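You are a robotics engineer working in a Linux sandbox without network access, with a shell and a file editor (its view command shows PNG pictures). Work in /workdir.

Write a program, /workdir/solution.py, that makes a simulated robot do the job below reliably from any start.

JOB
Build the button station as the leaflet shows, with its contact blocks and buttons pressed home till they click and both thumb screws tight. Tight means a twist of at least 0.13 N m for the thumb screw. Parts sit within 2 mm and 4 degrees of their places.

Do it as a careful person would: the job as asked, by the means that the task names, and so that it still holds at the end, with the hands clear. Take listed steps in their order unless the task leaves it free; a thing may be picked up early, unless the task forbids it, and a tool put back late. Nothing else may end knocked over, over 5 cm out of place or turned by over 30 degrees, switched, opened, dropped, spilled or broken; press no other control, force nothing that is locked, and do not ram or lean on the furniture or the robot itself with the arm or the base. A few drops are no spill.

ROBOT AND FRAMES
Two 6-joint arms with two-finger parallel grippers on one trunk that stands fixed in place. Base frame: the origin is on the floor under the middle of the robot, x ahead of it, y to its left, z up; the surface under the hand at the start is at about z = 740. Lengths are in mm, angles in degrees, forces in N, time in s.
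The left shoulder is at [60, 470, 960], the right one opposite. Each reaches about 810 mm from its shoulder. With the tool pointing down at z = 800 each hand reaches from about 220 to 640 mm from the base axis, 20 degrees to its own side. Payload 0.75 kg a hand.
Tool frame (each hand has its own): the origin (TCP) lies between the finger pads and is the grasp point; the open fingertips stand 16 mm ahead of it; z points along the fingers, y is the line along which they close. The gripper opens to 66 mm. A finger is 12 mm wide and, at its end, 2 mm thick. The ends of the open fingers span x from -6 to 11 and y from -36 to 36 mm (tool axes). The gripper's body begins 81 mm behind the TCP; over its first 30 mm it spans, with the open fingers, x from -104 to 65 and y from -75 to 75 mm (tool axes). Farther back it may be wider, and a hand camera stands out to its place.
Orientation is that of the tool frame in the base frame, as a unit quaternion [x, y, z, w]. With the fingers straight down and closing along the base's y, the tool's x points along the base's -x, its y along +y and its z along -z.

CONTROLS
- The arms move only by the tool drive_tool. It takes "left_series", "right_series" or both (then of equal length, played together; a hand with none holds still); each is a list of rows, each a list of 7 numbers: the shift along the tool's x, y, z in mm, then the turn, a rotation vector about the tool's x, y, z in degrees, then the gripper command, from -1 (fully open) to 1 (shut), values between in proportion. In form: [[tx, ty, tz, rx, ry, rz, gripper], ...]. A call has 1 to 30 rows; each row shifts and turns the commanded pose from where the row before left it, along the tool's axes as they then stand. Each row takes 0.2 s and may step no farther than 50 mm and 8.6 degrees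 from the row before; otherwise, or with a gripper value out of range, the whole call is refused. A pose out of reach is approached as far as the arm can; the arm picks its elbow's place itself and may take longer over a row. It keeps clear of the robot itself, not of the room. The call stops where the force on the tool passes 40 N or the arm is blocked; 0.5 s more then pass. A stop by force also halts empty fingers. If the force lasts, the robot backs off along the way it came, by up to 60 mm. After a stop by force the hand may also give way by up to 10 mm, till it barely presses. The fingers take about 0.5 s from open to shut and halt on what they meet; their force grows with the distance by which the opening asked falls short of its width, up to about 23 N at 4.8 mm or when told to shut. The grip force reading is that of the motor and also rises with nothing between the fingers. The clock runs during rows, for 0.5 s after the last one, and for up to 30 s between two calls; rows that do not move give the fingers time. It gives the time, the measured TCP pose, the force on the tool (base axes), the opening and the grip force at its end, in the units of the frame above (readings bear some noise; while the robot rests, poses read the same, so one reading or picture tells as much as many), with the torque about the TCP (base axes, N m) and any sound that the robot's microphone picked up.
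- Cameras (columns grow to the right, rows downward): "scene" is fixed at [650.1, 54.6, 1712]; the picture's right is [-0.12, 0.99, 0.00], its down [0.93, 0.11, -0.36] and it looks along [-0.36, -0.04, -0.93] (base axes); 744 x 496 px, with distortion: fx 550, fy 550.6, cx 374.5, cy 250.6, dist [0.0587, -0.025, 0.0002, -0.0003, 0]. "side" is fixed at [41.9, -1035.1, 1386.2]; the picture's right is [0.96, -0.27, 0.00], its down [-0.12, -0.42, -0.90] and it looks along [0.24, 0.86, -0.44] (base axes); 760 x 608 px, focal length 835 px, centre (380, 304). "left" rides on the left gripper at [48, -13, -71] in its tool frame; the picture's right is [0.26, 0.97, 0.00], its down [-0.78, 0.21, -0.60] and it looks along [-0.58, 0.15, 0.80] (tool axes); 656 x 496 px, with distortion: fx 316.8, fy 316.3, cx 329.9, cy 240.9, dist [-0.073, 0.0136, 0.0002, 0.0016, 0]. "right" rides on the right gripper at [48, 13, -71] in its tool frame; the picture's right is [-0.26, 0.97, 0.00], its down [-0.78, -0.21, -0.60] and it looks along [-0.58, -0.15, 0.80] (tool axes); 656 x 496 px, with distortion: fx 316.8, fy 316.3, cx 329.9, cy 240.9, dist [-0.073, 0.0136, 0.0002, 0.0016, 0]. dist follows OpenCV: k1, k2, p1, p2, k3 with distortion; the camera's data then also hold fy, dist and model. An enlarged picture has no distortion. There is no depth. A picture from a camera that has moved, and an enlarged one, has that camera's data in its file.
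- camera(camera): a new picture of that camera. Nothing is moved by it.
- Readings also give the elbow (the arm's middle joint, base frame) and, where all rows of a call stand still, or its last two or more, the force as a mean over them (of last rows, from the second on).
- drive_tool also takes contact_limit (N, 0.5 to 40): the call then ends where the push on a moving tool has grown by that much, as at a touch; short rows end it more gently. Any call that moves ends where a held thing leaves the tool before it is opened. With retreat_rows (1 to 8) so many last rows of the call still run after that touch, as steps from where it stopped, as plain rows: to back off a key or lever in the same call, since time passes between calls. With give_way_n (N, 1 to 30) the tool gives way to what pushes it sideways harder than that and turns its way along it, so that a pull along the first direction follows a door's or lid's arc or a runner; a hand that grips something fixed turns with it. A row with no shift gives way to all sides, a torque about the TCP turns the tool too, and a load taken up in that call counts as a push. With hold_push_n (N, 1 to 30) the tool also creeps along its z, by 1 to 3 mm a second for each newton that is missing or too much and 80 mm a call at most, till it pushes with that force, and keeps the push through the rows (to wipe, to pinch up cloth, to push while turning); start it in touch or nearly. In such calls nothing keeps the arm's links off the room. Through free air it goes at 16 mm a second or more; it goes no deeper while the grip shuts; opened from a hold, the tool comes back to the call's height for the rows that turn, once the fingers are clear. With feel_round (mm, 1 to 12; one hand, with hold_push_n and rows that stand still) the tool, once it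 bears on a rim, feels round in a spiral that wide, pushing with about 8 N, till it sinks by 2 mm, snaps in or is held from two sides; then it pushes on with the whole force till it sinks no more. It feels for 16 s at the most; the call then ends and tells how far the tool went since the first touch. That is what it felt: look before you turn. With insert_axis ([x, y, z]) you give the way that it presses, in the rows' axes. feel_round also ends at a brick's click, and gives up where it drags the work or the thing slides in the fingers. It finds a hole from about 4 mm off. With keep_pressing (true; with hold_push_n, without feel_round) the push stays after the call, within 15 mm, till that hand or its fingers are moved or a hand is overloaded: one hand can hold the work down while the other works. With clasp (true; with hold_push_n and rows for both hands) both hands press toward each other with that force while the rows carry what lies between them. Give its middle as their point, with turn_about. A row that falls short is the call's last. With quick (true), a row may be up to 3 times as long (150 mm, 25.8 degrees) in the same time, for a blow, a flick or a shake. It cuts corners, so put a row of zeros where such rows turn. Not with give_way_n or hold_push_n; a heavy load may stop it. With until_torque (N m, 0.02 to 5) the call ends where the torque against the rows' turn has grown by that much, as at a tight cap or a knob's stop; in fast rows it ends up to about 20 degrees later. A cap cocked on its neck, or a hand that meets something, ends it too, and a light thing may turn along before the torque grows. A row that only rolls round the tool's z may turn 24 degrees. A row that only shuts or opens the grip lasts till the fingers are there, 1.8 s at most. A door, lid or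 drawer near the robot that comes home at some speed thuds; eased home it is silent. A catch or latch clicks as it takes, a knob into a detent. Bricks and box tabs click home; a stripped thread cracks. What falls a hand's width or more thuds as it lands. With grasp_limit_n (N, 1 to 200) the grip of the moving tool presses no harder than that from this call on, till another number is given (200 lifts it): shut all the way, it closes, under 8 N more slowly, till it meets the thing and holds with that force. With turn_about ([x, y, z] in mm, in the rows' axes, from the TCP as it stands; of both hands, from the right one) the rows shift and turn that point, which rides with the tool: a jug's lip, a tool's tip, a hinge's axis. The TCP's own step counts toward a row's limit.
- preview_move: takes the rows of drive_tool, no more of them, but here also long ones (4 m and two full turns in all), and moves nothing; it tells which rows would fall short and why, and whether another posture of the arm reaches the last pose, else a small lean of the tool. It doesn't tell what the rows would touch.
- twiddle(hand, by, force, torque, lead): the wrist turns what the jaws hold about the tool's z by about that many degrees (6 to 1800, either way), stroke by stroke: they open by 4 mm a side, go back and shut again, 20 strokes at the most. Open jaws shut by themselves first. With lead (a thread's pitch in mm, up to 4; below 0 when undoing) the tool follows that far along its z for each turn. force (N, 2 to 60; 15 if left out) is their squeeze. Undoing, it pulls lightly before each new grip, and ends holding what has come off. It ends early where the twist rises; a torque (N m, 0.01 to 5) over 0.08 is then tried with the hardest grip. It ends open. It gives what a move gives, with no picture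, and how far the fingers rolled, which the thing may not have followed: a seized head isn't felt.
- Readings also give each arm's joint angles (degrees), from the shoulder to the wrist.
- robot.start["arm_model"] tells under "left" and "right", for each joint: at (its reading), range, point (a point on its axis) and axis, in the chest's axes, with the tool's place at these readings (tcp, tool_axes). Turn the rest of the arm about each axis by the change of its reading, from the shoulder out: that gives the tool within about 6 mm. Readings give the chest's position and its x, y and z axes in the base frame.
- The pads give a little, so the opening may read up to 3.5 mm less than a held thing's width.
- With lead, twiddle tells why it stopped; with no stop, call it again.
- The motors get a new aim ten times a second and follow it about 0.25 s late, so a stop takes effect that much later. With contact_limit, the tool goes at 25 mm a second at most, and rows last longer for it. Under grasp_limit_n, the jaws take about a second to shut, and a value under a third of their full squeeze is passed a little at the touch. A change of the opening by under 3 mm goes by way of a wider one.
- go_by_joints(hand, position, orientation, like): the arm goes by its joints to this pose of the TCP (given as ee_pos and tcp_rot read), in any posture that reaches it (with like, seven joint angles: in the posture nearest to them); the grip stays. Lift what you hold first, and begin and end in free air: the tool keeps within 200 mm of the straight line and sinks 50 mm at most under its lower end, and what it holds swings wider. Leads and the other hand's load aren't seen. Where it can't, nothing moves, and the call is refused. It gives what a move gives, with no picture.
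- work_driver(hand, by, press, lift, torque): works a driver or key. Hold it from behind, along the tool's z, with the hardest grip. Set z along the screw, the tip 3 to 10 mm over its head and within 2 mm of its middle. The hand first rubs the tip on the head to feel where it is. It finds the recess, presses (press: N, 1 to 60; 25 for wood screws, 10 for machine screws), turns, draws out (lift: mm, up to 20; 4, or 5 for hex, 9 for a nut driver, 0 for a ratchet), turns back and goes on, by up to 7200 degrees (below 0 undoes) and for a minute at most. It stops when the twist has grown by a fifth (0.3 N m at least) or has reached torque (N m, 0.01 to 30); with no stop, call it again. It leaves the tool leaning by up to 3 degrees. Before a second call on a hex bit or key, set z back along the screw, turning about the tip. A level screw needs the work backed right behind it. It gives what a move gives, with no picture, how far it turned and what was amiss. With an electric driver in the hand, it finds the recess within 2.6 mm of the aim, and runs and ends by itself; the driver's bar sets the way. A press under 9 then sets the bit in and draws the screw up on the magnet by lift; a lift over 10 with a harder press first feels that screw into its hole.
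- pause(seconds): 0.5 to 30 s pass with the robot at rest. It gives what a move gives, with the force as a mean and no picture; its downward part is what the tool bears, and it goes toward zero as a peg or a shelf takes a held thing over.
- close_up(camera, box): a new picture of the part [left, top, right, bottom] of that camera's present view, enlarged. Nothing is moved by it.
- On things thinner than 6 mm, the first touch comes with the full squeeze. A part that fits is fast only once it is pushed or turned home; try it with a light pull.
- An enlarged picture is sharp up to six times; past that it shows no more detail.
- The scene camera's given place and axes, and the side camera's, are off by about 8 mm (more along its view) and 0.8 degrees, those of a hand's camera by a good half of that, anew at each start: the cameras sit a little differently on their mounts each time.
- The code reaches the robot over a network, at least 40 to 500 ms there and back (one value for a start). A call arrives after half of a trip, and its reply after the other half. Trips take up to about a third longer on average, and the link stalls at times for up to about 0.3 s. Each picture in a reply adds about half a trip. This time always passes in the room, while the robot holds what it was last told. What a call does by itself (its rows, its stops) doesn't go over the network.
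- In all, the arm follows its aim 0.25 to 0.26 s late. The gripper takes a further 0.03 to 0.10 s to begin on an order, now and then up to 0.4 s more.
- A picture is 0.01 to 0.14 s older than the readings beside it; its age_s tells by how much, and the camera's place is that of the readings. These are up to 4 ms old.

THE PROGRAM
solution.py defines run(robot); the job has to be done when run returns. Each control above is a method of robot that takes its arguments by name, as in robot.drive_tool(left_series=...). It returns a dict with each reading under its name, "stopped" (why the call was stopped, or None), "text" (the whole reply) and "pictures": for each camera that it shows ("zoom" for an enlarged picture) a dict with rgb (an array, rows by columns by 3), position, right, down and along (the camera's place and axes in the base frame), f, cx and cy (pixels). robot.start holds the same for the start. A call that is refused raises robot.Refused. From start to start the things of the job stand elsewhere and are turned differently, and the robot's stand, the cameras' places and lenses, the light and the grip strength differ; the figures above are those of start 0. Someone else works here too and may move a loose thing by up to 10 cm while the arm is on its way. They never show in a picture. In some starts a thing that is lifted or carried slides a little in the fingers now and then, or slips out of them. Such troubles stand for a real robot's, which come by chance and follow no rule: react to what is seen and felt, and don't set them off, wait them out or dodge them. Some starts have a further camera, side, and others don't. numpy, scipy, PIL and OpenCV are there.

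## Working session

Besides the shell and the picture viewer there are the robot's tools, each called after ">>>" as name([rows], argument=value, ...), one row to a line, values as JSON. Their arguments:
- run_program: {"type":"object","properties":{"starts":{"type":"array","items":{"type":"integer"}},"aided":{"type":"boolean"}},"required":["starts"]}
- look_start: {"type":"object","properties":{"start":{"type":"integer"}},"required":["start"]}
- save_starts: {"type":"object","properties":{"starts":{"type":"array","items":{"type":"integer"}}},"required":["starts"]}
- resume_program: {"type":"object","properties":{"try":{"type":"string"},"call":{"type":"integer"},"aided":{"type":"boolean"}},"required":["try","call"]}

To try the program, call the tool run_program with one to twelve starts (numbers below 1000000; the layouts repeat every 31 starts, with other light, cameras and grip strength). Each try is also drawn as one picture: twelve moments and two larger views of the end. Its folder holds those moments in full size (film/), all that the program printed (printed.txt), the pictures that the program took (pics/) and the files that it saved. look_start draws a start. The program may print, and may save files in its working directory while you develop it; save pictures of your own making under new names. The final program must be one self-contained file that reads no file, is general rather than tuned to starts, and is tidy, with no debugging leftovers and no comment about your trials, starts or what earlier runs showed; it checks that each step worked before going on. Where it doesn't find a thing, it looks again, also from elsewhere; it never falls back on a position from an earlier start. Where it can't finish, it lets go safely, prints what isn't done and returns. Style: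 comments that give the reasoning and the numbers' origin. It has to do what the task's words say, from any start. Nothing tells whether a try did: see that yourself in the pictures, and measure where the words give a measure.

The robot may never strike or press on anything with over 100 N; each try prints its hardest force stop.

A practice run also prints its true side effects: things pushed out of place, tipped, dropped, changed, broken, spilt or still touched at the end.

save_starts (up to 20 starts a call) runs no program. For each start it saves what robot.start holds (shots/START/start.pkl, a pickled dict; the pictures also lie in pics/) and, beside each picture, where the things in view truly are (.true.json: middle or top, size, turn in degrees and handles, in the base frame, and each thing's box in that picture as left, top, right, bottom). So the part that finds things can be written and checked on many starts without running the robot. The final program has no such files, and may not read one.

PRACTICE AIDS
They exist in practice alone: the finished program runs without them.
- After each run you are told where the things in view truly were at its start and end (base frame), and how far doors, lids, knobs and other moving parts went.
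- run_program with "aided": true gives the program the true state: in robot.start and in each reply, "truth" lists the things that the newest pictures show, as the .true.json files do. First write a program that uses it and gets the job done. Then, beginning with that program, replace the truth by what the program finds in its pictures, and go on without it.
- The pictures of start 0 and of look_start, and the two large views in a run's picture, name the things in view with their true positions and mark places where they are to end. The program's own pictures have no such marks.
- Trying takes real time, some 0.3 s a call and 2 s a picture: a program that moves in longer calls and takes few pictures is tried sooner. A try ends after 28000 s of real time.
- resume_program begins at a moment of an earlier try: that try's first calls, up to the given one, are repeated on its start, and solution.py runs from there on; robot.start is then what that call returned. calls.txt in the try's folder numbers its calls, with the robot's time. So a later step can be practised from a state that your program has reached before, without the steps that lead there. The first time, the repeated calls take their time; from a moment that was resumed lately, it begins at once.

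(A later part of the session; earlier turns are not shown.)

```bash
cd /workdir; ls; wc -l src/*.py dev/*.py; cat dev/mk.sh; ls runs | tail -20
```

```text
__pycache__
dev
pics
runs
shots
solution.py
src
start0
view
   131 src/a_geom.py
   104 src/b_mesh.py
   134 src/c_kit.py
   230 src/d_vision.py
   167 src/e_world.py
   234 src/f_find.py
   259 src/g_plan.py
   222 src/h_arm.py
   259 src/i_job.py
    22 dev/ba1.py
    25 dev/ba2.py
     8 dev/ba3.py
     9 dev/ba4.py
    36 dev/ba5.py
     9 dev/ba6.py
     1 dev/base.py
    17 dev/det1.py
    20 dev/det2.py
    28 dev/det3.py
    46 dev/devkit.py
    16 dev/e1.py
    34 dev/e2.py
    64 dev/e3.py
    22 dev/e4.py
    15 dev/e5.py
    33 dev/fg1.py
     8 dev/fg2.py
    39 dev/fg3.py
    14 dev/fg4.py
     1 dev/ih.py
    10 dev/jt.py
    44 dev/k.py
    22 dev/kin0.py
    27 dev/kk.py
    17 dev/leaf.py
    13 dev/lf1.py
    21 dev/lf2.py
     7 dev/lf3.py
   107 dev/lib.py
    33 dev/m0.py
    15 dev/mont.py
    16 dev/off.py
    65 dev/pd1.py
    35 dev/pl1.py
    15 dev/pl2.py
    22 dev/pv1.py
    16 dev/pv2.py
    19 dev/recorder.py
    19 dev/sheet.py
    12 dev/stat.py
    14 dev/t1.py
    33 dev/tr1.py
    17 dev/tr2.py
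     6 dev/x1.py
    36 dev/x2.py
    19 dev/x3.py
    17 dev/x4.py
    47 dev/x5.py
    11 dev/x6.py
  2942 total
#!/bin/bash
# usage: mk.sh extra-files...   (concatenates src and the given development files into solution.py)
cd /workdir; cat src/[a-z]_*.py "$@" > solution.py; python -m py_compile solution.py && wc -l solution.py
009_start42
009_start43
009_start44
009_start46
009_start47
009_start51
009_start54
010_start0
010_start3
011_start0
012_start0
013_start0
014_start0
015_start3
016_start3
017_start3
018_start3
020_start3
021_start3
022_start3
```

```bash
cd /workdir; cat src/a_geom.py src/b_mesh.py src/c_kit.py
```

```text
import cv2
import numpy as np
from scipy.ndimage import maximum_filter1d
from scipy.optimize import linear_sum_assignment
from scipy.spatial import ConvexHull
from scipy.spatial.transform import Rotation

# ----------------------------------------------------------------------------------------------
# Poses (4 x 4 matrices, mm) and the arms' kinematics (degrees)
# ----------------------------------------------------------------------------------------------

X, Y, Z = np.eye(3)
inv = np.linalg.inv
norm = np.linalg.norm


def unit(v):
    return v / (norm(v, axis=-1, keepdims=True) + 1e-12)


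def pose(R=None, p=(0, 0, 0)):
    T = np.eye(4)
    if R is not None:
        T[:3, :3] = R
    T[:3, 3] = p
    return T


def rot(v):
    """Rotation matrix of a rotation vector in degrees."""
    return cv2.Rodrigues(np.radians(np.asarray(v, float)))[0]


def rotvec(R):
    return Rotation.from_matrix(R[:3, :3]).as_rotvec(degrees=True)


def turn(v):
    return pose(rot(v))


def shift(p):
    return pose(None, p)


def twist(v):
    """Pose of six numbers: a shift, then a rotation vector."""
    return pose(rot(v[3:6]), v[:3])


def untwist(T):
    return np.r_[T[:3, 3], rotvec(T)]


def apply(T, points):
    return np.asarray(points, float) @ T[:3, :3].T + T[:3, 3]


def apply_all(poses, points):
    return points @ np.swapaxes(poses[:, :3, :3], 1, 2) + poses[:, None, :3, 3]


def angle(a, b):
    return float(np.degrees(np.arccos(np.clip(unit(a) @ unit(b), -1, 1))))


def heading(v):
    return float(np.degrees(np.arctan2(v[1], v[0])))


def align(a, b):
    """The least rotation that takes direction a to direction b."""
    axis = np.cross(a, b)
    if norm(axis) < 1e-9:
        axis = np.cross(a, X if abs(a[0]) < 0.9 else Y)
    return rot(unit(axis) * angle(a, b))


def frame(y, z, p):
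    return pose(np.column_stack([np.cross(y, z), y, z]), p)


def nudge(T, v):
    """T shifted by v[:3] and turned about its own origin by v[3:], both in the outer axes."""
    return pose(rot(v[3:6]) @ T[:3, :3], T[:3, 3] + v[:3])


# Link lengths and joint ranges are those of robot.start["arm_model"], turned back to zero angles.
# The left arm counts its three roll joints the other way round.
SIDE = {"left": -1, "right": 1}
ELBOW_OFFSET, UPPER_ARM, FOREARM, HAND_LENGTH = 59.55, 300.0, 300.0, 199.74
Q_LOW = np.array([-175, -104, 2, -175, -105, -175.0])
Q_HIGH = np.array([175, 70, 178, 175, 126, 175.0])


def shoulder(side):
    return np.array([60.0, -470.0 * SIDE[side], 960.0])


def links(side, q):
    """The frames after each of the six joints; the last one stands at the TCP."""
    s = SIDE[side]
    steps = ((Z * s, shoulder(side)), (Y, 0 * X), (Y, [ELBOW_OFFSET, 0, UPPER_ARM]),
             (Z * s, FOREARM * Z), (Y, 0 * X), (Z * s, HAND_LENGTH * Z))
    T, frames = np.eye(4), []
    for (axis, origin), value in zip(steps, q):
        T = T @ pose(rot(axis * value), origin)
        frames.append(T)
    return frames


def forward(side, q):
    return links(side, q)[-1]


def inverse(side, T):
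    """Joint angles for one tool pose or many, elbow up and wrist bent down; NaN out of reach."""
    s = SIDE[side]
    x, y, z = np.moveaxis(T[..., :3, 3] - HAND_LENGTH * T[..., :3, 2] - shoulder(side), -1, 0)
    upper, bend = np.hypot(ELBOW_OFFSET, UPPER_ARM), np.arctan2(ELBOW_OFFSET, UPPER_ARM)
    c = (x * x + y * y + z * z - upper ** 2 - FOREARM ** 2) / (2 * upper * FOREARM)
    e = np.arccos(np.where(np.abs(c) <= 1, c, np.nan))
    swing = np.arctan2(y, x)
    lift = (np.arctan2(np.hypot(x, y), z) - bend
            - np.arctan2(FOREARM * np.sin(e), upper + FOREARM * np.cos(e)))
    (cs, cp), (ss, sp) = np.cos([swing, lift + e + bend]), np.sin([swing, lift + e + bend])
    # The tool's axes as seen from the forearm give the wrist's three angles.
    u, v, w = (np.einsum("i...,...ij->j...", np.array(axis), T[..., :3, :3])
               for axis in ((cs * cp, ss * cp, -sp), (-ss, cs, 0 * cs), (cs * sp, ss * sp, cp)))
    return np.degrees(np.stack([s * swing, lift, e + bend, s * np.arctan2(v[2], u[2]),
                                np.arccos(np.clip(w[2], -1, 1)), s * np.arctan2(w[1], -w[0])], -1))


# ----------------------------------------------------------------------------------------------
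# Shapes: meshes of four-sided faces, which serve to predict what a camera sees
# ----------------------------------------------------------------------------------------------

# How each material looks on an upward face, with the table's grey scaled to 0.75.
PAINT = {
    "table": (0.75, 0.75, 0.75), "mat": (0.41, 0.51, 0.59), "wood": (0.72, 0.60, 0.44),
    "rim": (0.72, 0.74, 0.76), "inside": (0.53, 0.54, 0.55), "brass": (0.60, 0.46, 0.18),
    "cover": (0.92, 0.91, 0.90), "yellow": (0.90, 0.76, 0.18), "hole": (0.25, 0.27, 0.29),
    "black": (0.17, 0.17, 0.18), "steel": (0.70, 0.70, 0.73), "finger": (0.15, 0.15, 0.16),
    "white": (0.90, 0.89, 0.89), "green": (0.24, 0.62, 0.31), "blue": (0.22, 0.36, 0.72),
    "red": (0.78, 0.20, 0.18), "paper": (0.90, 0.89, 0.88),
}
MATERIALS = list(PAINT)
COLOURS = np.array(list(PAINT.values()))


class Mesh:
    """A surface through rings of equally many points; paints[k] covers ring k to ring k + 1."""

    def __init__(self, rings, paints):
        rings = np.asarray(rings, float)
        count, n = rings.shape[:2]
        self.points = rings.reshape(-1, 3)
        band, i = np.divmod(np.arange((count - 1) * n), n)
        j = (i + 1) % n
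        self.faces = np.stack([band * n + i, band * n + j, band * n + n + j, band * n + n + i], 1)
        c = self.points[self.faces]
        self.normals = unit(np.cross(c[:, 2] - c[:, 0], c[:, 3] - c[:, 1]))
        self.paint = np.array([MATERIALS.index(p) for p in paints])[band]
        face = np.arange(len(band))
        # An edge is (point, point, face, face); on an open border both faces are the same.
        edges = np.vstack([
            np.stack([*self.faces.T[[0, 1]], face, np.where(band > 0, face - n, face)], 1),
            np.stack([*self.faces.T[[3, 2]], face, face], 1)[-n:],
            np.stack([*self.faces.T[[1, 2]], face, band * n + j], 1)])
        self.edges = edges[norm(self.points[edges[:, 0]] - self.points[edges[:, 1]], axis=1) > 1e-6]
        a, b = self.edges[:, 2], self.edges[:, 3]
        self.sharp = ((a == b) | (self.paint[a] != self.paint[b])
                      | ((self.normals[a] * self.normals[b]).sum(1) < 0.6))
        self.centre = (self.points.min(0) + self.points.max(0)) / 2
        self.radius = norm(self.points - self.centre, axis=1).max()


def lathe(profile, at=(0, 0, 0), n=24, axes=np.eye(3)):
    """A turned shape. The profile's (radius, z, paint) run outward below and inward on top."""
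    a = np.arange(n) * 2 * np.pi / n
    # The corners lie a little outside the circle, so that the sides straddle it.
    circle = np.stack([np.cos(a), np.sin(a), 0 * a], 1) * 2 / (1 + np.cos(np.pi / n))
    return Mesh([(circle * r + z * Z) @ axes.T + at for r, z, _ in profile],
                [p[2] for p in profile[:-1]])


def slab(profile, at=(0, 0, 0), n=1):
    """The same for rectangles: (half x, half y, corner radius, z, paint), n points a corner."""
    a = np.radians(np.add.outer([0, 90, 180, 270], np.linspace(0, 90, n))).ravel()
    signs = np.repeat([[1, 1], [-1, 1], [-1, -1], [1, -1]], n, axis=0)
    arc = np.stack([np.cos(a), np.sin(a)], 1)
    return Mesh([np.c_[signs * [hx - r, hy - r] + r * arc, np.full(4 * n, z)] + at
                 for hx, hy, r, z, _ in profile], [p[4] for p in profile[:-1]])


def box(hx, hy, z0, z1, paint, at=(0, 0, 0)):
    return slab([(0, 0, 0, z0, paint), (hx, hy, 0, z0, paint), (hx, hy, 0, z1, paint),
                 (0, 0, 0, z1, paint)], at)


def cast(items, rays):
    """What each ray from the camera meets first: depth, item number, paint and normal.

    items are (meshes, pose in the camera's frame); rays have z = 1.
    """
    depth = np.full(len(rays), np.inf)
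    owner, paint = np.full(len(rays), -1), np.zeros(len(rays), int)
    normal = np.zeros((len(rays), 3))
    ways = unit(rays)
    for k, (meshes, T) in enumerate(items):
        for m in meshes:
            c = apply(T, m.centre)
            gap = c @ c - m.radius ** 2
            near = np.arange(len(rays)) if gap < 0 else np.flatnonzero(ways @ c > np.sqrt(gap))
            if not len(near):
                continue
            corners, normals = apply(T, m.points)[m.faces], m.normals @ T[:3, :3].T
            offsets = (corners[:, 0] * normals).sum(1)
            front = np.flatnonzero(offsets < -1e-6)
            if not len(front):
                continue
            corners, own = corners[front].astype(np.float32), rays[near].astype(np.float32)
            # A ray meets a face if it lies inside the four planes through the eye and its sides.
            walls = np.cross(corners, np.roll(corners, -1, 1) - corners)
            inside = own @ walls[:, 0].T <= 0
            for side in (1, 2, 3):
                inside &= own @ walls[:, side].T <= 0
            i, f = np.nonzero(inside)
            i, f = near[i], front[f]
            d = offsets[f] / np.minimum((rays[i] * normals[f]).sum(1), -1e-9)
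            order = np.argsort(-d)
            order = order[d[order] < depth[i[order]]]
            i, f = i[order], f[order]
            depth[i], owner[i], paint[i], normal[i] = d[order], k, m.paint[f], normals[f]
    return depth, owner, paint, normal


# ----------------------------------------------------------------------------------------------
# The kit and the hand. Sizes were measured on enlarged pictures.
# ----------------------------------------------------------------------------------------------

# The board's frame has the base frame's axes and lies on the floor under the middle of the board.
TABLE_Z, BOARD_Z = 740.0, 748.6
BOARD_HALF = np.array([140.0, 320.0])
TABLE_EDGE = -210.0
POSTS = [np.array([100.0, y, BOARD_Z]) for y in (-170.0, 170.0)]
STATION = np.array([-60.0, 0.0, BOARD_Z])

# The station's frame lies in the middle of the base's underside, with y toward the cable gland.
# The leaflet's order from the gland on is white, green, blue, and red in the yellow ring.
SLOT_Y = {"red": -63.0, "blue": -21.0, "green": 21.0, "white": 63.0}
SCREW_Y = (-101.0, 101.0)
FLOOR, POCKET_TOP, LEDGE, RIM, COVER_TOP = 3.0, 9.7, 16.0, 22.0, 52.0

BOARD = [slab([(*BOARD_HALF, 0, TABLE_Z, "wood"), (*BOARD_HALF, 0, 748.1, "wood"),
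               (134.2, 314.2, 0, 748.1, "mat"), (134.2, 314.2, 0, BOARD_Z, "mat"),
               (0, 0, 0, BOARD_Z, "mat")])]
BOARD += [lathe([(16, 0, "wood"), (16, 3, "wood"), (9, 3, "wood"), (9, 46, "wood"),
                 (3.5, 46, "hole"), (0, 46, "hole")], post) for post in POSTS]
BOARD += [box(hx, hy, 0, 6.9, "wood", STATION + [sx * x, sy * y, 0])
          for hx, hy, x, y in ((4.9, 18.3, 34.8, 108.5), (7.8, 4.9, 22.1, 121.9))
          for sx in (1, -1) for sy in (1, -1)]

BASE = [slab([(29, 116, 5, 0, "rim"), (29, 116, 5, LEDGE, "rim"), (25.5, 112.5, 3, LEDGE, "rim"),
              (25.5, 112.5, 3, RIM, "rim"), (22.4, 109.4, 2, RIM, "inside"),
              (22.4, 109.4, 2, FLOOR, "inside"), (0, 0, 0, FLOOR, "inside")], n=4),
        lathe([(7.5, 0, "black"), (7.5, 13, "black"), (4, 18, "black"), (0, 18, "black")],
              [0, 116, 9], 12, rot(-90 * X))]
BASE += [slab([(20.4, 12.4, 0, FLOOR, "inside"), (20.4, 12.4, 0, POCKET_TOP, "inside"),
               (17.1, 9.1, 0, POCKET_TOP, "inside"), (17.1, 9.1, 0, FLOOR, "inside")], y * Y)
         for y in SLOT_Y.values()]
BASE += [lathe([(6.9, FLOOR, "brass"), (6.9, 21.6, "brass"), (0, 21.6, "brass")], y * Y)
         for y in SCREW_Y]

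# The leaflet's frame lies in the middle of its foot; it leans back by 30 degrees. The four
# largest red dots printed on it serve to find it.
LEAFLET = [Mesh([[[153 * s, y, 265 * s] for s in np.linspace(0, 1, 28)] + [[196, y, 0]]
                 for y in (-210, 210)], ["paper"])]
LEAFLET_DOTS = np.array([[34, -165, 60], [51, -9, 90], [43, 129, 75], [103, 29, 181]])


def block_meshes(colour):
    return [slab([(0, 0, 0, 0, "black"), (17, 8.9, 0, 0, "black"), (17, 8.9, 0, 11.7, colour),
                  (17, 8.9, 0, 27.5, colour), (0, 0, 0, 27.5, colour)]),
            box(3.9, 2.9, 27.5, 30.5, colour),
            *(lathe([(3.07, 28.1, "steel"), (0, 28.1, "steel")], x * X, 12) for x in (-11.1, 11.1))]


def button_meshes(colour):
    return [lathe([(0, 0, "black"), (9.8, 0, "black"), (10.8, 1.5, "black"), (10.8, 14, "steel"),
                   (14.4, 14, "steel"), (14.4, 23, "steel"), (11.7, 23, colour),
                   (11.7, 28.2, colour), (9.7, 28.7, colour), (0, 29, colour)])]


def mushroom_meshes(colour):
    return [lathe([(0, 0, "black"), (9.7, 0, "black"), (10.7, 1.5, "black"), (10.7, 14, "black"),
                   (14.3, 14, "black"), (14.3, 22, colour), (17.8, 22, colour), (17.8, 31.9, colour),
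                   (12, 35.2, colour), (0, 37, colour)])]


def screw_meshes(colour):
    return [lathe([(0, 0, "steel"), (1.4, 0, "steel"), (2.2, 1, "steel"), (2.2, 42, "steel")], n=8),
            lathe([(0, 42, colour), (5.8, 42, colour), (5.8, 46, colour), (9.75, 46, colour),
                   (9.75, 57.8, colour), (0, 57.8, colour)], n=16)]


def cover_meshes(colour):
    def disc(radius, y, paint, z=35.7):
        return lathe([(radius, z, paint), (0, z, paint)], y * Y)
    return ([slab([(29, 116, 5, 0.6, colour), (29, 116, 5, 34.1, colour),
                   (27.5, 114.5, 3.5, 35.6, colour), (0, 0, 0, 35.6, colour)], n=4),
             disc(20.45, SLOT_Y["red"], "yellow", 35.65)]
            + [disc(10.9, y, "hole") for y in SLOT_Y.values()] + [disc(2.75, y, "hole") for y in SCREW_Y])


class Kind:
    """A sort of part. Its frame lies in the middle of its underside, as it sits in the station.

    centre: the point by which it is looked for.
    rests: how it can lie, as (rotation vector, the yaw after which it looks the same again).
    spins: the turns about its own z that leave it as it is.
    """

    def __init__(self, make, colours, centre, rests, spins):
        self.meshes = {colour: make(colour) for colour in colours}
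        self.shape = self.meshes[colours[0]]
        self.points = np.vstack([m.points for m in self.shape])
        self.centre, self.rests = np.array(centre, float), rests
        self.radius = norm(self.points - self.centre, axis=1).max()
        self.spins = np.array([turn(Z * a) for a in spins])
        self.round = len(spins) > 2

    def resting(self, R, xy, z):
        """The pose with this rotation that has its centre over xy and its lowest point at z."""
        return pose(R, [*(xy - (R @ self.centre)[:2]), z - (self.points @ R[2]).min()])

    def likest(self, T, other):
        """Of the poses that look the same as T, the one turned least from another."""
        if self.round:
            return pose(align(other[:3, 2], T[:3, 2]) @ other[:3, :3], T[:3, 3])
        return max(T @ self.spins, key=lambda S: S[:3, 0] @ other[:3, 0])


EVERY_WAY = range(0, 360, 15)
BLOCK = Kind(block_meshes, list(SLOT_Y), 15 * Z,
             [(0 * X, 180), (90 * X, 360), (90 * Y, 360), (180 * X, 180)], (0, 180))
BUTTON = Kind(button_meshes, ["blue", "green", "white"], 18 * Z,
              [(0 * Y, 1), (74 * Y, 360), (180 * Y, 1)], EVERY_WAY)
MUSHROOM = Kind(mushroom_meshes, ["red"], 22 * Z, [(0 * Y, 1), (71 * Y, 360), (163 * Y, 360)], EVERY_WAY)
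SCREW = Kind(screw_meshes, ["black"], 52 * Z, [(90 * Y, 360), (80 * Y, 360), (180 * Y, 1)], EVERY_WAY)
COVER = Kind(cover_meshes, ["cover"], [0, SLOT_Y["red"], 35], [(0 * X, 360)], (0,))


def finger_meshes(sign):
    """A finger's wedge, and the part behind it. Its tip touches the plane y = 0."""
    def loft(*sections):
        rings = [np.array([(x1, y0, z), (x1, y1, z), (x0, y1, z), (x0, y0, z)])[::sign] * [1, sign, 1]
                 for z, x0, x1, y0, y1 in sections]
        return [Mesh(rings + [np.tile(rings[-1].mean(0), (4, 1))], ["finger"] * len(rings))]
    return (loft((-35, -20, 18.3, 5.1, 24.5), (16, -1.8, 8.2, 0, 1.8)),
            loft((-80, -34, 30, 6, 33), (-54, -34, 34, 6, 33), (-40, -22.5, 20.5, 5.2, 27.5),
                 (-33.5, -20.2, 18.7, 4.6, 24.5)))


FINGERS = {sign: finger_meshes(sign) for sign in (1, -1)}
# Where each hand's camera is said to sit, in its tool frame.
MOUNT = {side: pose(Rotation.from_matrix([[-0.2567 * s, -0.7753, -0.5771], [0.9665, -0.206 * s, -0.1531 * s],
                                          [0, -0.597, 0.8022]]).as_matrix(), [47.9, 12.75 * s, -71.4])
         for side, s in SIDE.items()}
```

```bash
cd /workdir; cat src/d_vision.py src/e_world.py
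```

```text
# ----------------------------------------------------------------------------------------------
# Pictures, and fitting the shapes' edges to them
# ----------------------------------------------------------------------------------------------

class Picture:
    """A picture without distortion, its colours scaled by the camera's gain."""

    def __init__(self, data, gain=None):
        self.f, self.c = float(data["f"]), np.array([data["cx"], data["cy"]]) - 0.5
        self.told = pose(np.column_stack([data["right"], data["down"], data["along"]]),
                         data["position"])
        self.told[:3, :3] = Rotation.from_matrix(self.told[:3, :3]).as_matrix()
        self.pose = self.told
        rgb = np.asarray(data["rgb"], np.float32) / 255
        self.size = np.array(rgb.shape[1::-1])
        self.valid = np.ones(rgb.shape[:2], np.uint8)
        if "dist" in data:
            K = np.array([[self.f, 0, self.c[0]], [0, self.f, self.c[1]], [0, 0, 1]])
            lens = K * [[1, 1, 1], [1, data.get("fy", self.f) / self.f, 1], [1, 1, 1]]
            maps = cv2.initUndistortRectifyMap(lens, np.asarray(data["dist"], float), None, K,
                                               tuple(self.size.tolist()), cv2.CV_32FC1)
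            rgb = cv2.remap(rgb, *maps, cv2.INTER_CUBIC, borderMode=cv2.BORDER_REPLICATE)
            self.valid = cv2.remap(self.valid, *maps, cv2.INTER_NEAREST)
        self.raw = np.maximum(rgb, 0)
        self.set_gain(np.ones(3) if gain is None else gain)

    def set_gain(self, gain):
        self.gain = gain
        self.rgb = cv2.GaussianBlur(self.raw / gain.astype(np.float32), (0, 0), 0.7)

    def project(self, points):
        return points[..., :2] / np.maximum(points[..., 2:], 1.0) * self.f + self.c

    def pixel(self, points):
        return self.project(apply(inv(self.pose), points))

    def rays(self, uv):
        return np.concatenate([(uv - self.c) / self.f, np.ones_like(uv[..., :1])], -1)

    def contains(self, uv, margin=3):
        return np.all((uv > margin) & (uv < self.size - 1 - margin), -1)

    def at(self, uv, image=None):
        """Colours at pixel positions (rows by columns by 2)."""
        return cv2.remap(self.rgb if image is None else image, uv.astype(np.float32), None,
                         cv2.INTER_LINEAR, borderMode=cv2.BORDER_REPLICATE)

    def look(self, paint, normal):
        """The colour to expect: the light comes from above, so sides are darker than tops."""
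        shade = 0.65 + 0.35 * np.maximum(normal @ self.pose[2, :3], -0.4)
        return np.minimum(COLOURS[paint] * shade[..., None], 1 / self.gain)

    def draw(self, items, uv):
        """For a grid of pixels: the number of the item seen there, its paint and its normal."""
        _, owner, paint, normal = cast(items, self.rays(uv.reshape(-1, 2)))
        normal[owner < 0] = self.pose[2, :3]
        return owner.reshape(uv.shape[:2]), paint.reshape(uv.shape[:2]), normal.reshape(*uv.shape[:2], 3)

    def grid(self, step):
        return np.stack(np.meshgrid(*(np.arange(step / 2, n - 1, step) for n in self.size)), -1)

    def on_level(self, uv, z):
        """Where the rays through these pixels meet the height z; far off if they never do."""
        ways = self.rays(uv) @ self.pose[:3, :3].T
        return self.pose[:3, 3] + ways * (z - self.pose[2, 3]) / np.minimum(ways[..., 2:], -0.02)


def mismatch(seen, expected):
    """How unlike two colours are, in squared standard deviations.

    Shade changes brightness by a third or so, but hardly the shares of red, green and blue.
    """
    seen, expected = seen + 0.06, expected + 0.06
    a, b = seen.sum(-1, keepdims=True), expected.sum(-1, keepdims=True)
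    return ((seen / a - expected / b) ** 2).sum(-1) / 0.05 ** 2 + np.log(a / b)[..., 0] ** 2 / 0.33 ** 2


class Edges:
    """Points on the visible edges of some items, with the colours expected on either side."""

    def __init__(self, picture, items, used, spacing):
        owners, local, ways = [], [], []
        for k in used:
            meshes, T = items[k]
            eye = inv(T)[:3, 3]
            for m in meshes:
                facing = ((eye - m.points[m.faces[:, 0]]) * m.normals).sum(1) > 0
                a, b = facing[m.edges[:, 2]], facing[m.edges[:, 3]]
                e = m.edges[(a != b) | (a & m.sharp)]
                p, way = m.points[e[:, 0]], m.points[e[:, 1]] - m.points[e[:, 0]]
                ends = apply(T, np.stack([p, p + way]))
                reach = np.maximum(ends[..., 2].mean(0), 60)
                length = norm(np.cross(unit(ends.mean(0)), ends[1] - ends[0]), axis=1)
                # Spread the points evenly along the edges laid end to end.
                run = np.r_[0, np.cumsum(length * picture.f / reach)]
                s = np.arange(spacing / 2, run[-1], spacing)
                i = np.searchsorted(run, s) - 1
                local.append(p[i] + way[i] * ((s - run[i]) / np.diff(run)[i])[:, None])
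                ways.append(unit(way[i]))
                owners.append(np.full(len(i), k))
        self.owner, self.local = np.concatenate(owners), np.vstack(local)
        points = self.points(items)
        uv = picture.project(points)
        way = unit(picture.project(self.points(items, np.vstack(ways) * 0.1)) - uv)
        keep = np.flatnonzero(picture.contains(uv, 5) & (points[:, 2] > 15))
        uv, z, across = uv[keep], points[keep, 2], way[keep, ::-1] * [1, -1]
        probes = np.vstack([uv - 1.8 * across, uv + 1.8 * across])
        depth, owner, paint, normal = cast(items, picture.rays(probes))
        normal[owner < 0] = picture.pose[2, :3]
        sides = picture.look(paint, normal).reshape(2, -1, 3)
        depth, owner = depth.reshape(2, -1), owner.reshape(2, -1)
        # An edge is hidden if something else is nearer on one side, or its own item on both.
        nearer = depth < z - 1.5 - 4 * z / picture.f
        hidden = nearer.all(0) | (nearer & (owner != self.owner[keep])).any(0)
        step = sides[1] - sides[0]
        good = ~hidden & (norm(step, axis=1) > 0.12)
        # Which of two faces of one paint is the lighter depends on shadows.
        self.either = ((paint[:len(z)] == paint[len(z):]) & (owner[0] == owner[1]))[good]
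        self.owner, self.local = self.owner[keep][good], self.local[keep][good]
        self.across, self.sides, self.step = across[good], sides[:, good], step[good]
        self.picture, self.depth = picture, z[good]

    def points(self, items, offset=0):
        T = np.array([item[1] for item in items])[self.owner]
        return np.einsum("nij,nj->ni", T[:, :3, :3], self.local + offset) + T[:, :3, 3]

    def pixels(self, items):
        return self.picture.project(self.points(items))

    def match(self, uv, reach, tolerance):
        """Search across each edge for the step in colour; gives its offset and a weight."""
        s = np.arange(-reach - 4, reach + 5)
        line = uv[:, None] + s[:, None] * self.across[:, None]
        beside = self.across[:, None, ::-1] * [1.5, -1.5]
        colour = sum(self.picture.at(line + k * beside) for k in (-1, 0, 1)) / 3
        slope = np.einsum("nsc,nc->ns", colour[:, 2:] - colour[:, :-2], unit(self.step))
        slope = np.where(self.either[:, None], np.maximum(slope, -0.7 * slope), slope)
        before, here, after = slope[:, 2:-4], slope[:, 3:-3], slope[:, 4:-2]
        # The hand's shadow may dim both sides alike, to less than half.
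        a, b = colour[:, 1:-7], colour[:, 7:-1]
        dim = np.clip((a + b).sum(-1) / self.sides.sum((0, 2))[:, None], 0.45, 1)[..., None]
        unlike = mismatch(a, dim * self.sides[0][:, None]) + mismatch(b, dim * self.sides[1][:, None])
        strength = np.clip(here / (0.2 * dim[..., 0] * norm(self.step, axis=1)[:, None] + 0.015), 0, 1)
        quality = strength ** 2 / (1 + (unlike / tolerance) ** 2) * ((here >= before) & (here > after))
        quality *= self.picture.contains(line[:, 4:-4])
        merit = quality * np.sqrt(np.abs(here)) * np.exp(-(s[4:-4] / reach) ** 2)
        i, best = np.arange(len(uv)), merit.argmax(1)
        a, b, c = before[i, best], here[i, best], after[i, best]
        return s[4:-4][best] + 0.5 * (c - a) / np.maximum(2 * b - a - c, 1e-6), quality[i, best]


class Fit:
    """Finds n numbers x so that the items of place(x) line up with the pictures.

    place(x) gives for each picture a list of (meshes, pose in the camera's frame). The first
    `used` of them are fitted and the others only hide them or lie behind. x is scaled so that 1 is
    what each number may well be off by; that keeps what a picture cannot tell near its guess.
    """

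    def __init__(self, pictures, place, n, used=1, spacing=7, tolerance=7):
        self.pictures, self.place, self.used, self.spacing = pictures, place, used, spacing
        self.tolerance = tolerance      # of the colours' mismatch
        self.x = np.zeros(n)
        self.support, self.count, self.information = 0.0, 0, np.eye(n)

    def edges(self, spacing):
        return [Edges(p, items, range(self.used), spacing)
                for p, items in zip(self.pictures, self.place(self.x))]

    def linear(self, edges):
        """Where the edge points show, and how they move with x."""
        def pixels(x):
            return np.vstack([e.pixels(items) for e, items in zip(edges, self.place(x))])
        uv = pixels(self.x)
        return uv, np.stack([pixels(self.x + 0.01 * d) - uv for d in np.eye(len(self.x))], 2) * 100

    def search(self, rounds=5, tries=600):
        """For a poor guess: try many x on blurred gradients, narrowing round the best ones."""
        rng = np.random.default_rng(0)
        picture, spread = self.pictures[0], np.eye(len(self.x))
        for _ in range(rounds):
            e = self.edges(self.spacing * 2)[0]
            if len(e.owner) < 8:
                break
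            uv, J = self.linear([e])
            pick = rng.permutation(len(uv))[:220]
            steps = rng.multivariate_normal(0 * self.x, spread, tries)
            moves = np.einsum("nik,tk->tni", J[pick], steps)
            blur = float(np.clip(0.25 * moves.std(), 1.0, 6.0))
            soft = cv2.GaussianBlur(picture.rgb, (0, 0), blur)
            spots = uv[pick] + moves
            a, b = (picture.at(spots + k * 1.3 * blur * e.across[pick], soft) for k in (-1, 1))
            agree = np.clip(((b - a) * e.step[pick]).sum(-1) / (e.step[pick] ** 2).sum(-1), -0.1, 0.5)
            unlike = mismatch(a, e.sides[0, pick]) + mismatch(b, e.sides[1, pick])
            score = (agree / (1 + unlike / 10) * picture.contains(spots)).mean(1)
            score *= np.exp(-0.01 * ((self.x + steps) ** 2).sum(1))
            best = steps[np.argsort(-score)[:tries // 25]]
            self.x = self.x + best[:5].mean(0)
            spread = np.cov(best.T) + 0.1 * spread
        return self

    def refine(self, reaches=(10, 5, 3)):
        """Robust least squares on the edges found within a shrinking reach (pixels)."""
        for reach in reaches:
            edges = [e for e in self.edges(self.spacing)]
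            self.count = sum(len(e.owner) for e in edges)
            if self.count < 6:
                self.support = 0.0
                break
            uv, J = self.linear(edges)
            parts = np.split(uv, np.cumsum([len(e.owner) for e in edges])[:-1])
            found = [e.match(p, reach, self.tolerance) for e, p in zip(edges, parts) if len(p)]
            offset, quality = (np.concatenate(v) for v in zip(*found))
            A = np.einsum("ni,nik->nk", np.vstack([e.across for e in edges]), J)
            # An edge is good to half a pixel, and the shapes to a fifth of a millimetre.
            sigma = np.concatenate([np.hypot(0.5, 0.2 * e.picture.f / e.depth) for e in edges])
            step = 0 * self.x
            for width in np.geomspace(reach, 1.5, 6):
                miss = offset - A @ step
                weight = quality / (1 + (miss / np.maximum(width, 1.5 * sigma)) ** 2) ** 2
                # Neighbouring points err alike, so each counts for a quarter only.
                W = A.T * (0.25 * weight / sigma ** 2)
                self.information = W @ A + np.eye(len(step))
                step = np.linalg.solve(self.information, W @ offset - self.x)
            self.x = self.x + step
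            self.support = float(weight.mean())
            self.detail = edges, uv + J @ step, offset - A @ step, weight
        return self


# ----------------------------------------------------------------------------------------------
# What is known of the room: where the board, the cameras and the hands truly are, and the parts
# ----------------------------------------------------------------------------------------------

class Part:
    def __init__(self, name, kind, colour):
        self.name, self.kind, self.colour = name, kind, colour
        self.meshes = kind.meshes[colour]
        self.pose = None        # where it lies loose, if that is known
        self.seat = None        # its pose in the station's frame, once it is there

    @property
    def centre(self):
        return apply(self.pose, self.kind.centre)


class World:
    """The arms' readings are off by a fixed angle at each joint, the cameras sit askew and the
    board lies loose. All of that is one state x with covariance P, which every picture of the
    board narrows, as in a Kalman filter."""

    BOARD, BASE, SCENE = slice(0, 3), slice(3, 6), slice(6, 12)
    JOINTS = {"left": slice(12, 18), "right": slice(24, 30)}
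    MOUNT = {"left": slice(18, 24), "right": slice(30, 36)}
    # Standard deviations at the start. The base has under a millimetre of play in its cleats.
    ARM_DOUBT = [1.0, 0.35, 0.35, 2.4, 1.5, 2.6, 3.8, 3.8, 3.8, 0.35, 0.35, 0.35]
    DOUBT = np.r_[15, 15, 1.5, 0.4, 0.4, 0.2, 6, 6, 6, 0.6, 0.6, 0.6, ARM_DOUBT, ARM_DOUBT]
    JITTER = np.array([0.25, 0.25, 0.25, 0.06, 0.06, 0.06])     # of a hand's camera, each picture

    def __init__(self, robot):
        self.robot, self.gains, self.gaps = robot, {}, {}
        self.x, self.P = np.zeros(36), np.diag(self.DOUBT ** 2)
        self.leaflet = self.table_edge = None
        self.blocks = [Part(f"{c} contact block", BLOCK, c) for c in SLOT_Y]
        self.cover = Part("cover", COVER, "cover")
        self.screws = [Part(f"{n} thumb screw", SCREW, "black") for n in ("first", "second")]
        self.buttons = [Part(f"{c} button", MUSHROOM if c == "red" else BUTTON, c) for c in SLOT_Y]
        self.parts = [*self.blocks, self.cover, *self.screws, *self.buttons]

    def board(self, x=None):
        v = (self.x if x is None else x)[self.BOARD]
        return pose(rot(Z * v[2]), [v[0], v[1], 0])

    def station(self, x=None):
        v = (self.x if x is None else x)[self.BASE]
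        return self.board(x) @ pose(rot(Z * v[2]), STATION + [v[0], v[1], 0])

    def mount(self, side, x=None):
        return MOUNT[side] @ twist((self.x if x is None else x)[self.MOUNT[side]])

    def camera(self, picture, x):
        side = picture.camera
        if side == "scene":
            return nudge(picture.told, x[self.SCENE])
        return forward(side, picture.q + x[self.JOINTS[side]]) @ self.mount(side, x)

    def level(self, xy):
        """The height of the board or the table there."""
        local = apply(inv(self.board()), [*xy[:2], 0])
        return BOARD_Z if np.all(np.abs(local[:2]) < BOARD_HALF) else TABLE_Z

    def fixed(self, x=None):
        """The board, the base and what is built into it, as (meshes, pose)."""
        S = self.station(x)
        return ([(BOARD, self.board(x)), (BASE, S)]
                + [(p.meshes, S @ p.seat) for p in self.parts if p.seat is not None])

    def loose(self, but=None):
        return ([(p.meshes, p.pose) for p in self.parts if p.pose is not None and p is not but]
                + [(LEAFLET, T) for T in [self.leaflet] if T is not None])

    def fingers(self, picture, x=None):
        """Both wedges and then their rear parts, in the frame of the camera that rides with them."""
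        if picture.camera == "scene":
            return []
        T = inv(self.mount(picture.camera, x))
        return [(FINGERS[s][k], T @ shift(Y * s * picture.gap / 2)) for k in (0, 1) for s in (1, -1)]

    def backdrop(self, picture, things):
        C = inv(picture.pose)
        return self.fingers(picture) + [(meshes, C @ T) for meshes, T in things]

    def shoot(self, camera, box=None):
        reply = (self.robot.camera(camera=camera) if box is None
                 else self.robot.close_up(camera=camera, box=[int(v) for v in box]))
        return self.develop(camera, reply["pictures"][camera if box is None else "zoom"])

    def develop(self, camera, data):
        picture = Picture(data, self.gains.get(camera))
        picture.camera = camera
        if camera in SIDE:
            picture.q = inverse(camera, picture.told @ inv(MOUNT[camera]))
            picture.gap = self.gaps[camera]
        picture.pose = self.camera(picture, self.x)
        return picture

    def balance(self, picture):
        """Take the camera's brightness and colour cast from the blue mat."""
        uv = picture.grid(9)
        _, paint, _ = picture.draw(self.backdrop(picture, self.fixed()), uv)
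        seen = picture.at(uv, picture.raw)[paint == MATERIALS.index("mat")]
        seen = seen[(seen[:, 2] > 1.15 * seen[:, 0]) & (seen[:, 2] > 0.2)]
        if len(seen) > 60:
            self.gains[picture.camera] = np.median(seen, 0) / PAINT["mat"]
            picture.set_gain(self.gains[picture.camera])

    def loosen(self, part, doubt):
        self.P[part, part] += np.diag(np.square(doubt))

    def learn(self, picture, search=False, fingers=False, held=None):
        """Fit the state to the edges of the fixed things, or of the fingers. True if they fit."""
        jitter = self.JITTER * (0.1 if picture.camera == "scene" else 1)
        if picture.camera in SIDE and not fingers:
            # The joints' errors change a little with posture and load.
            self.loosen(self.JOINTS[picture.camera], np.full(6, 0.03))
        L = np.linalg.cholesky(self.P)
        others = self.loose()

        def place(z):
            x = self.x + L @ z[:36]
            C = inv(self.camera(picture, x) @ twist(z[36:] * jitter))
            own = self.fingers(picture, x) + ([held] if held else [])
            room = [(meshes, C @ T) for meshes, T in self.fixed(x) + others]
            return [own + room if fingers else room + own]

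        fit = Fit([picture], place, 42, 2 if fingers else len(self.fixed()), spacing=8)
        (fit.search() if search else fit).refine((12, 8, 5, 3) if search else (7, 4, 3))
        good = fit.support > 0.3 and fit.count > (60 if fingers else 130) and fit.x @ fit.x < 40
        self.last_fit = fit
        if good:
            self.x = self.x + L @ fit.x[:36]
            self.P = L @ inv(fit.information)[:36, :36] @ L.T + 1e-8 * np.eye(36)
            picture.pose = self.camera(picture, self.x) @ twist(fit.x[36:] * jitter)
        return good

    def find_board(self, picture):
        """The mat is the one large blue patch on the grey table."""
        step = 5
        x, y = np.meshgrid(np.arange(190, 800, step), np.arange(-700, 700, step))
        uv = picture.pixel(np.stack([x, y, 0 * x + BOARD_Z], -1))
        seen, inside = picture.at(uv, picture.raw) + 0.03, picture.contains(uv)
        blue = np.log(seen[..., 2] / seen[..., 0])
        blue = np.clip(blue - np.percentile(blue[inside], 35), 0, 0.25) - 0.125
        share = cv2.blur(blue * inside, tuple((2 * BOARD_HALF / step).astype(int).tolist()),
                         borderType=cv2.BORDER_CONSTANT)
        self.x[self.BOARD] = x.flat[share.argmax()], y.flat[share.argmax()], 0
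        self.loosen(self.BOARD, self.DOUBT[self.BOARD])
        self.balance(picture)
        return self.learn(picture, search=True)

    def find_leaflet(self, picture):
        """Slide and turn the leaflet behind the board till its red dots fall on red."""
        red = np.maximum(picture.rgb[..., 0] - picture.rgb[..., 1:].max(-1) - 0.08, 0)
        scale = picture.f / (picture.pose[2, 3] - TABLE_Z)
        best = np.r_[self.x[0] + 205, self.x[1], 0]
        for reach, blur in (([45, 180, 14], 7), ([8, 9, 2.5], 3)):
            tries = best + reach * np.stack(np.meshgrid(
                *(np.linspace(-1, 1, n) for n in (15, 55, 15))), -1).reshape(225, 55, 3)
            a = np.radians(tries[..., 2])
            soft = cv2.GaussianBlur(red, (0, 0), blur * scale)
            score = sum(np.sqrt(picture.at(picture.pixel(np.stack(
                [tries[..., 0] + u * np.cos(a) - v * np.sin(a), tries[..., 1] + u * np.sin(a) + v * np.cos(a),
                 0 * a + TABLE_Z + w], -1)), soft)) for u, v, w in LEAFLET_DOTS)
            best = tries.reshape(-1, 3)[score.argmax()]
        self.leaflet = pose(rot(Z * best[2]), [best[0], best[1], TABLE_Z])
```

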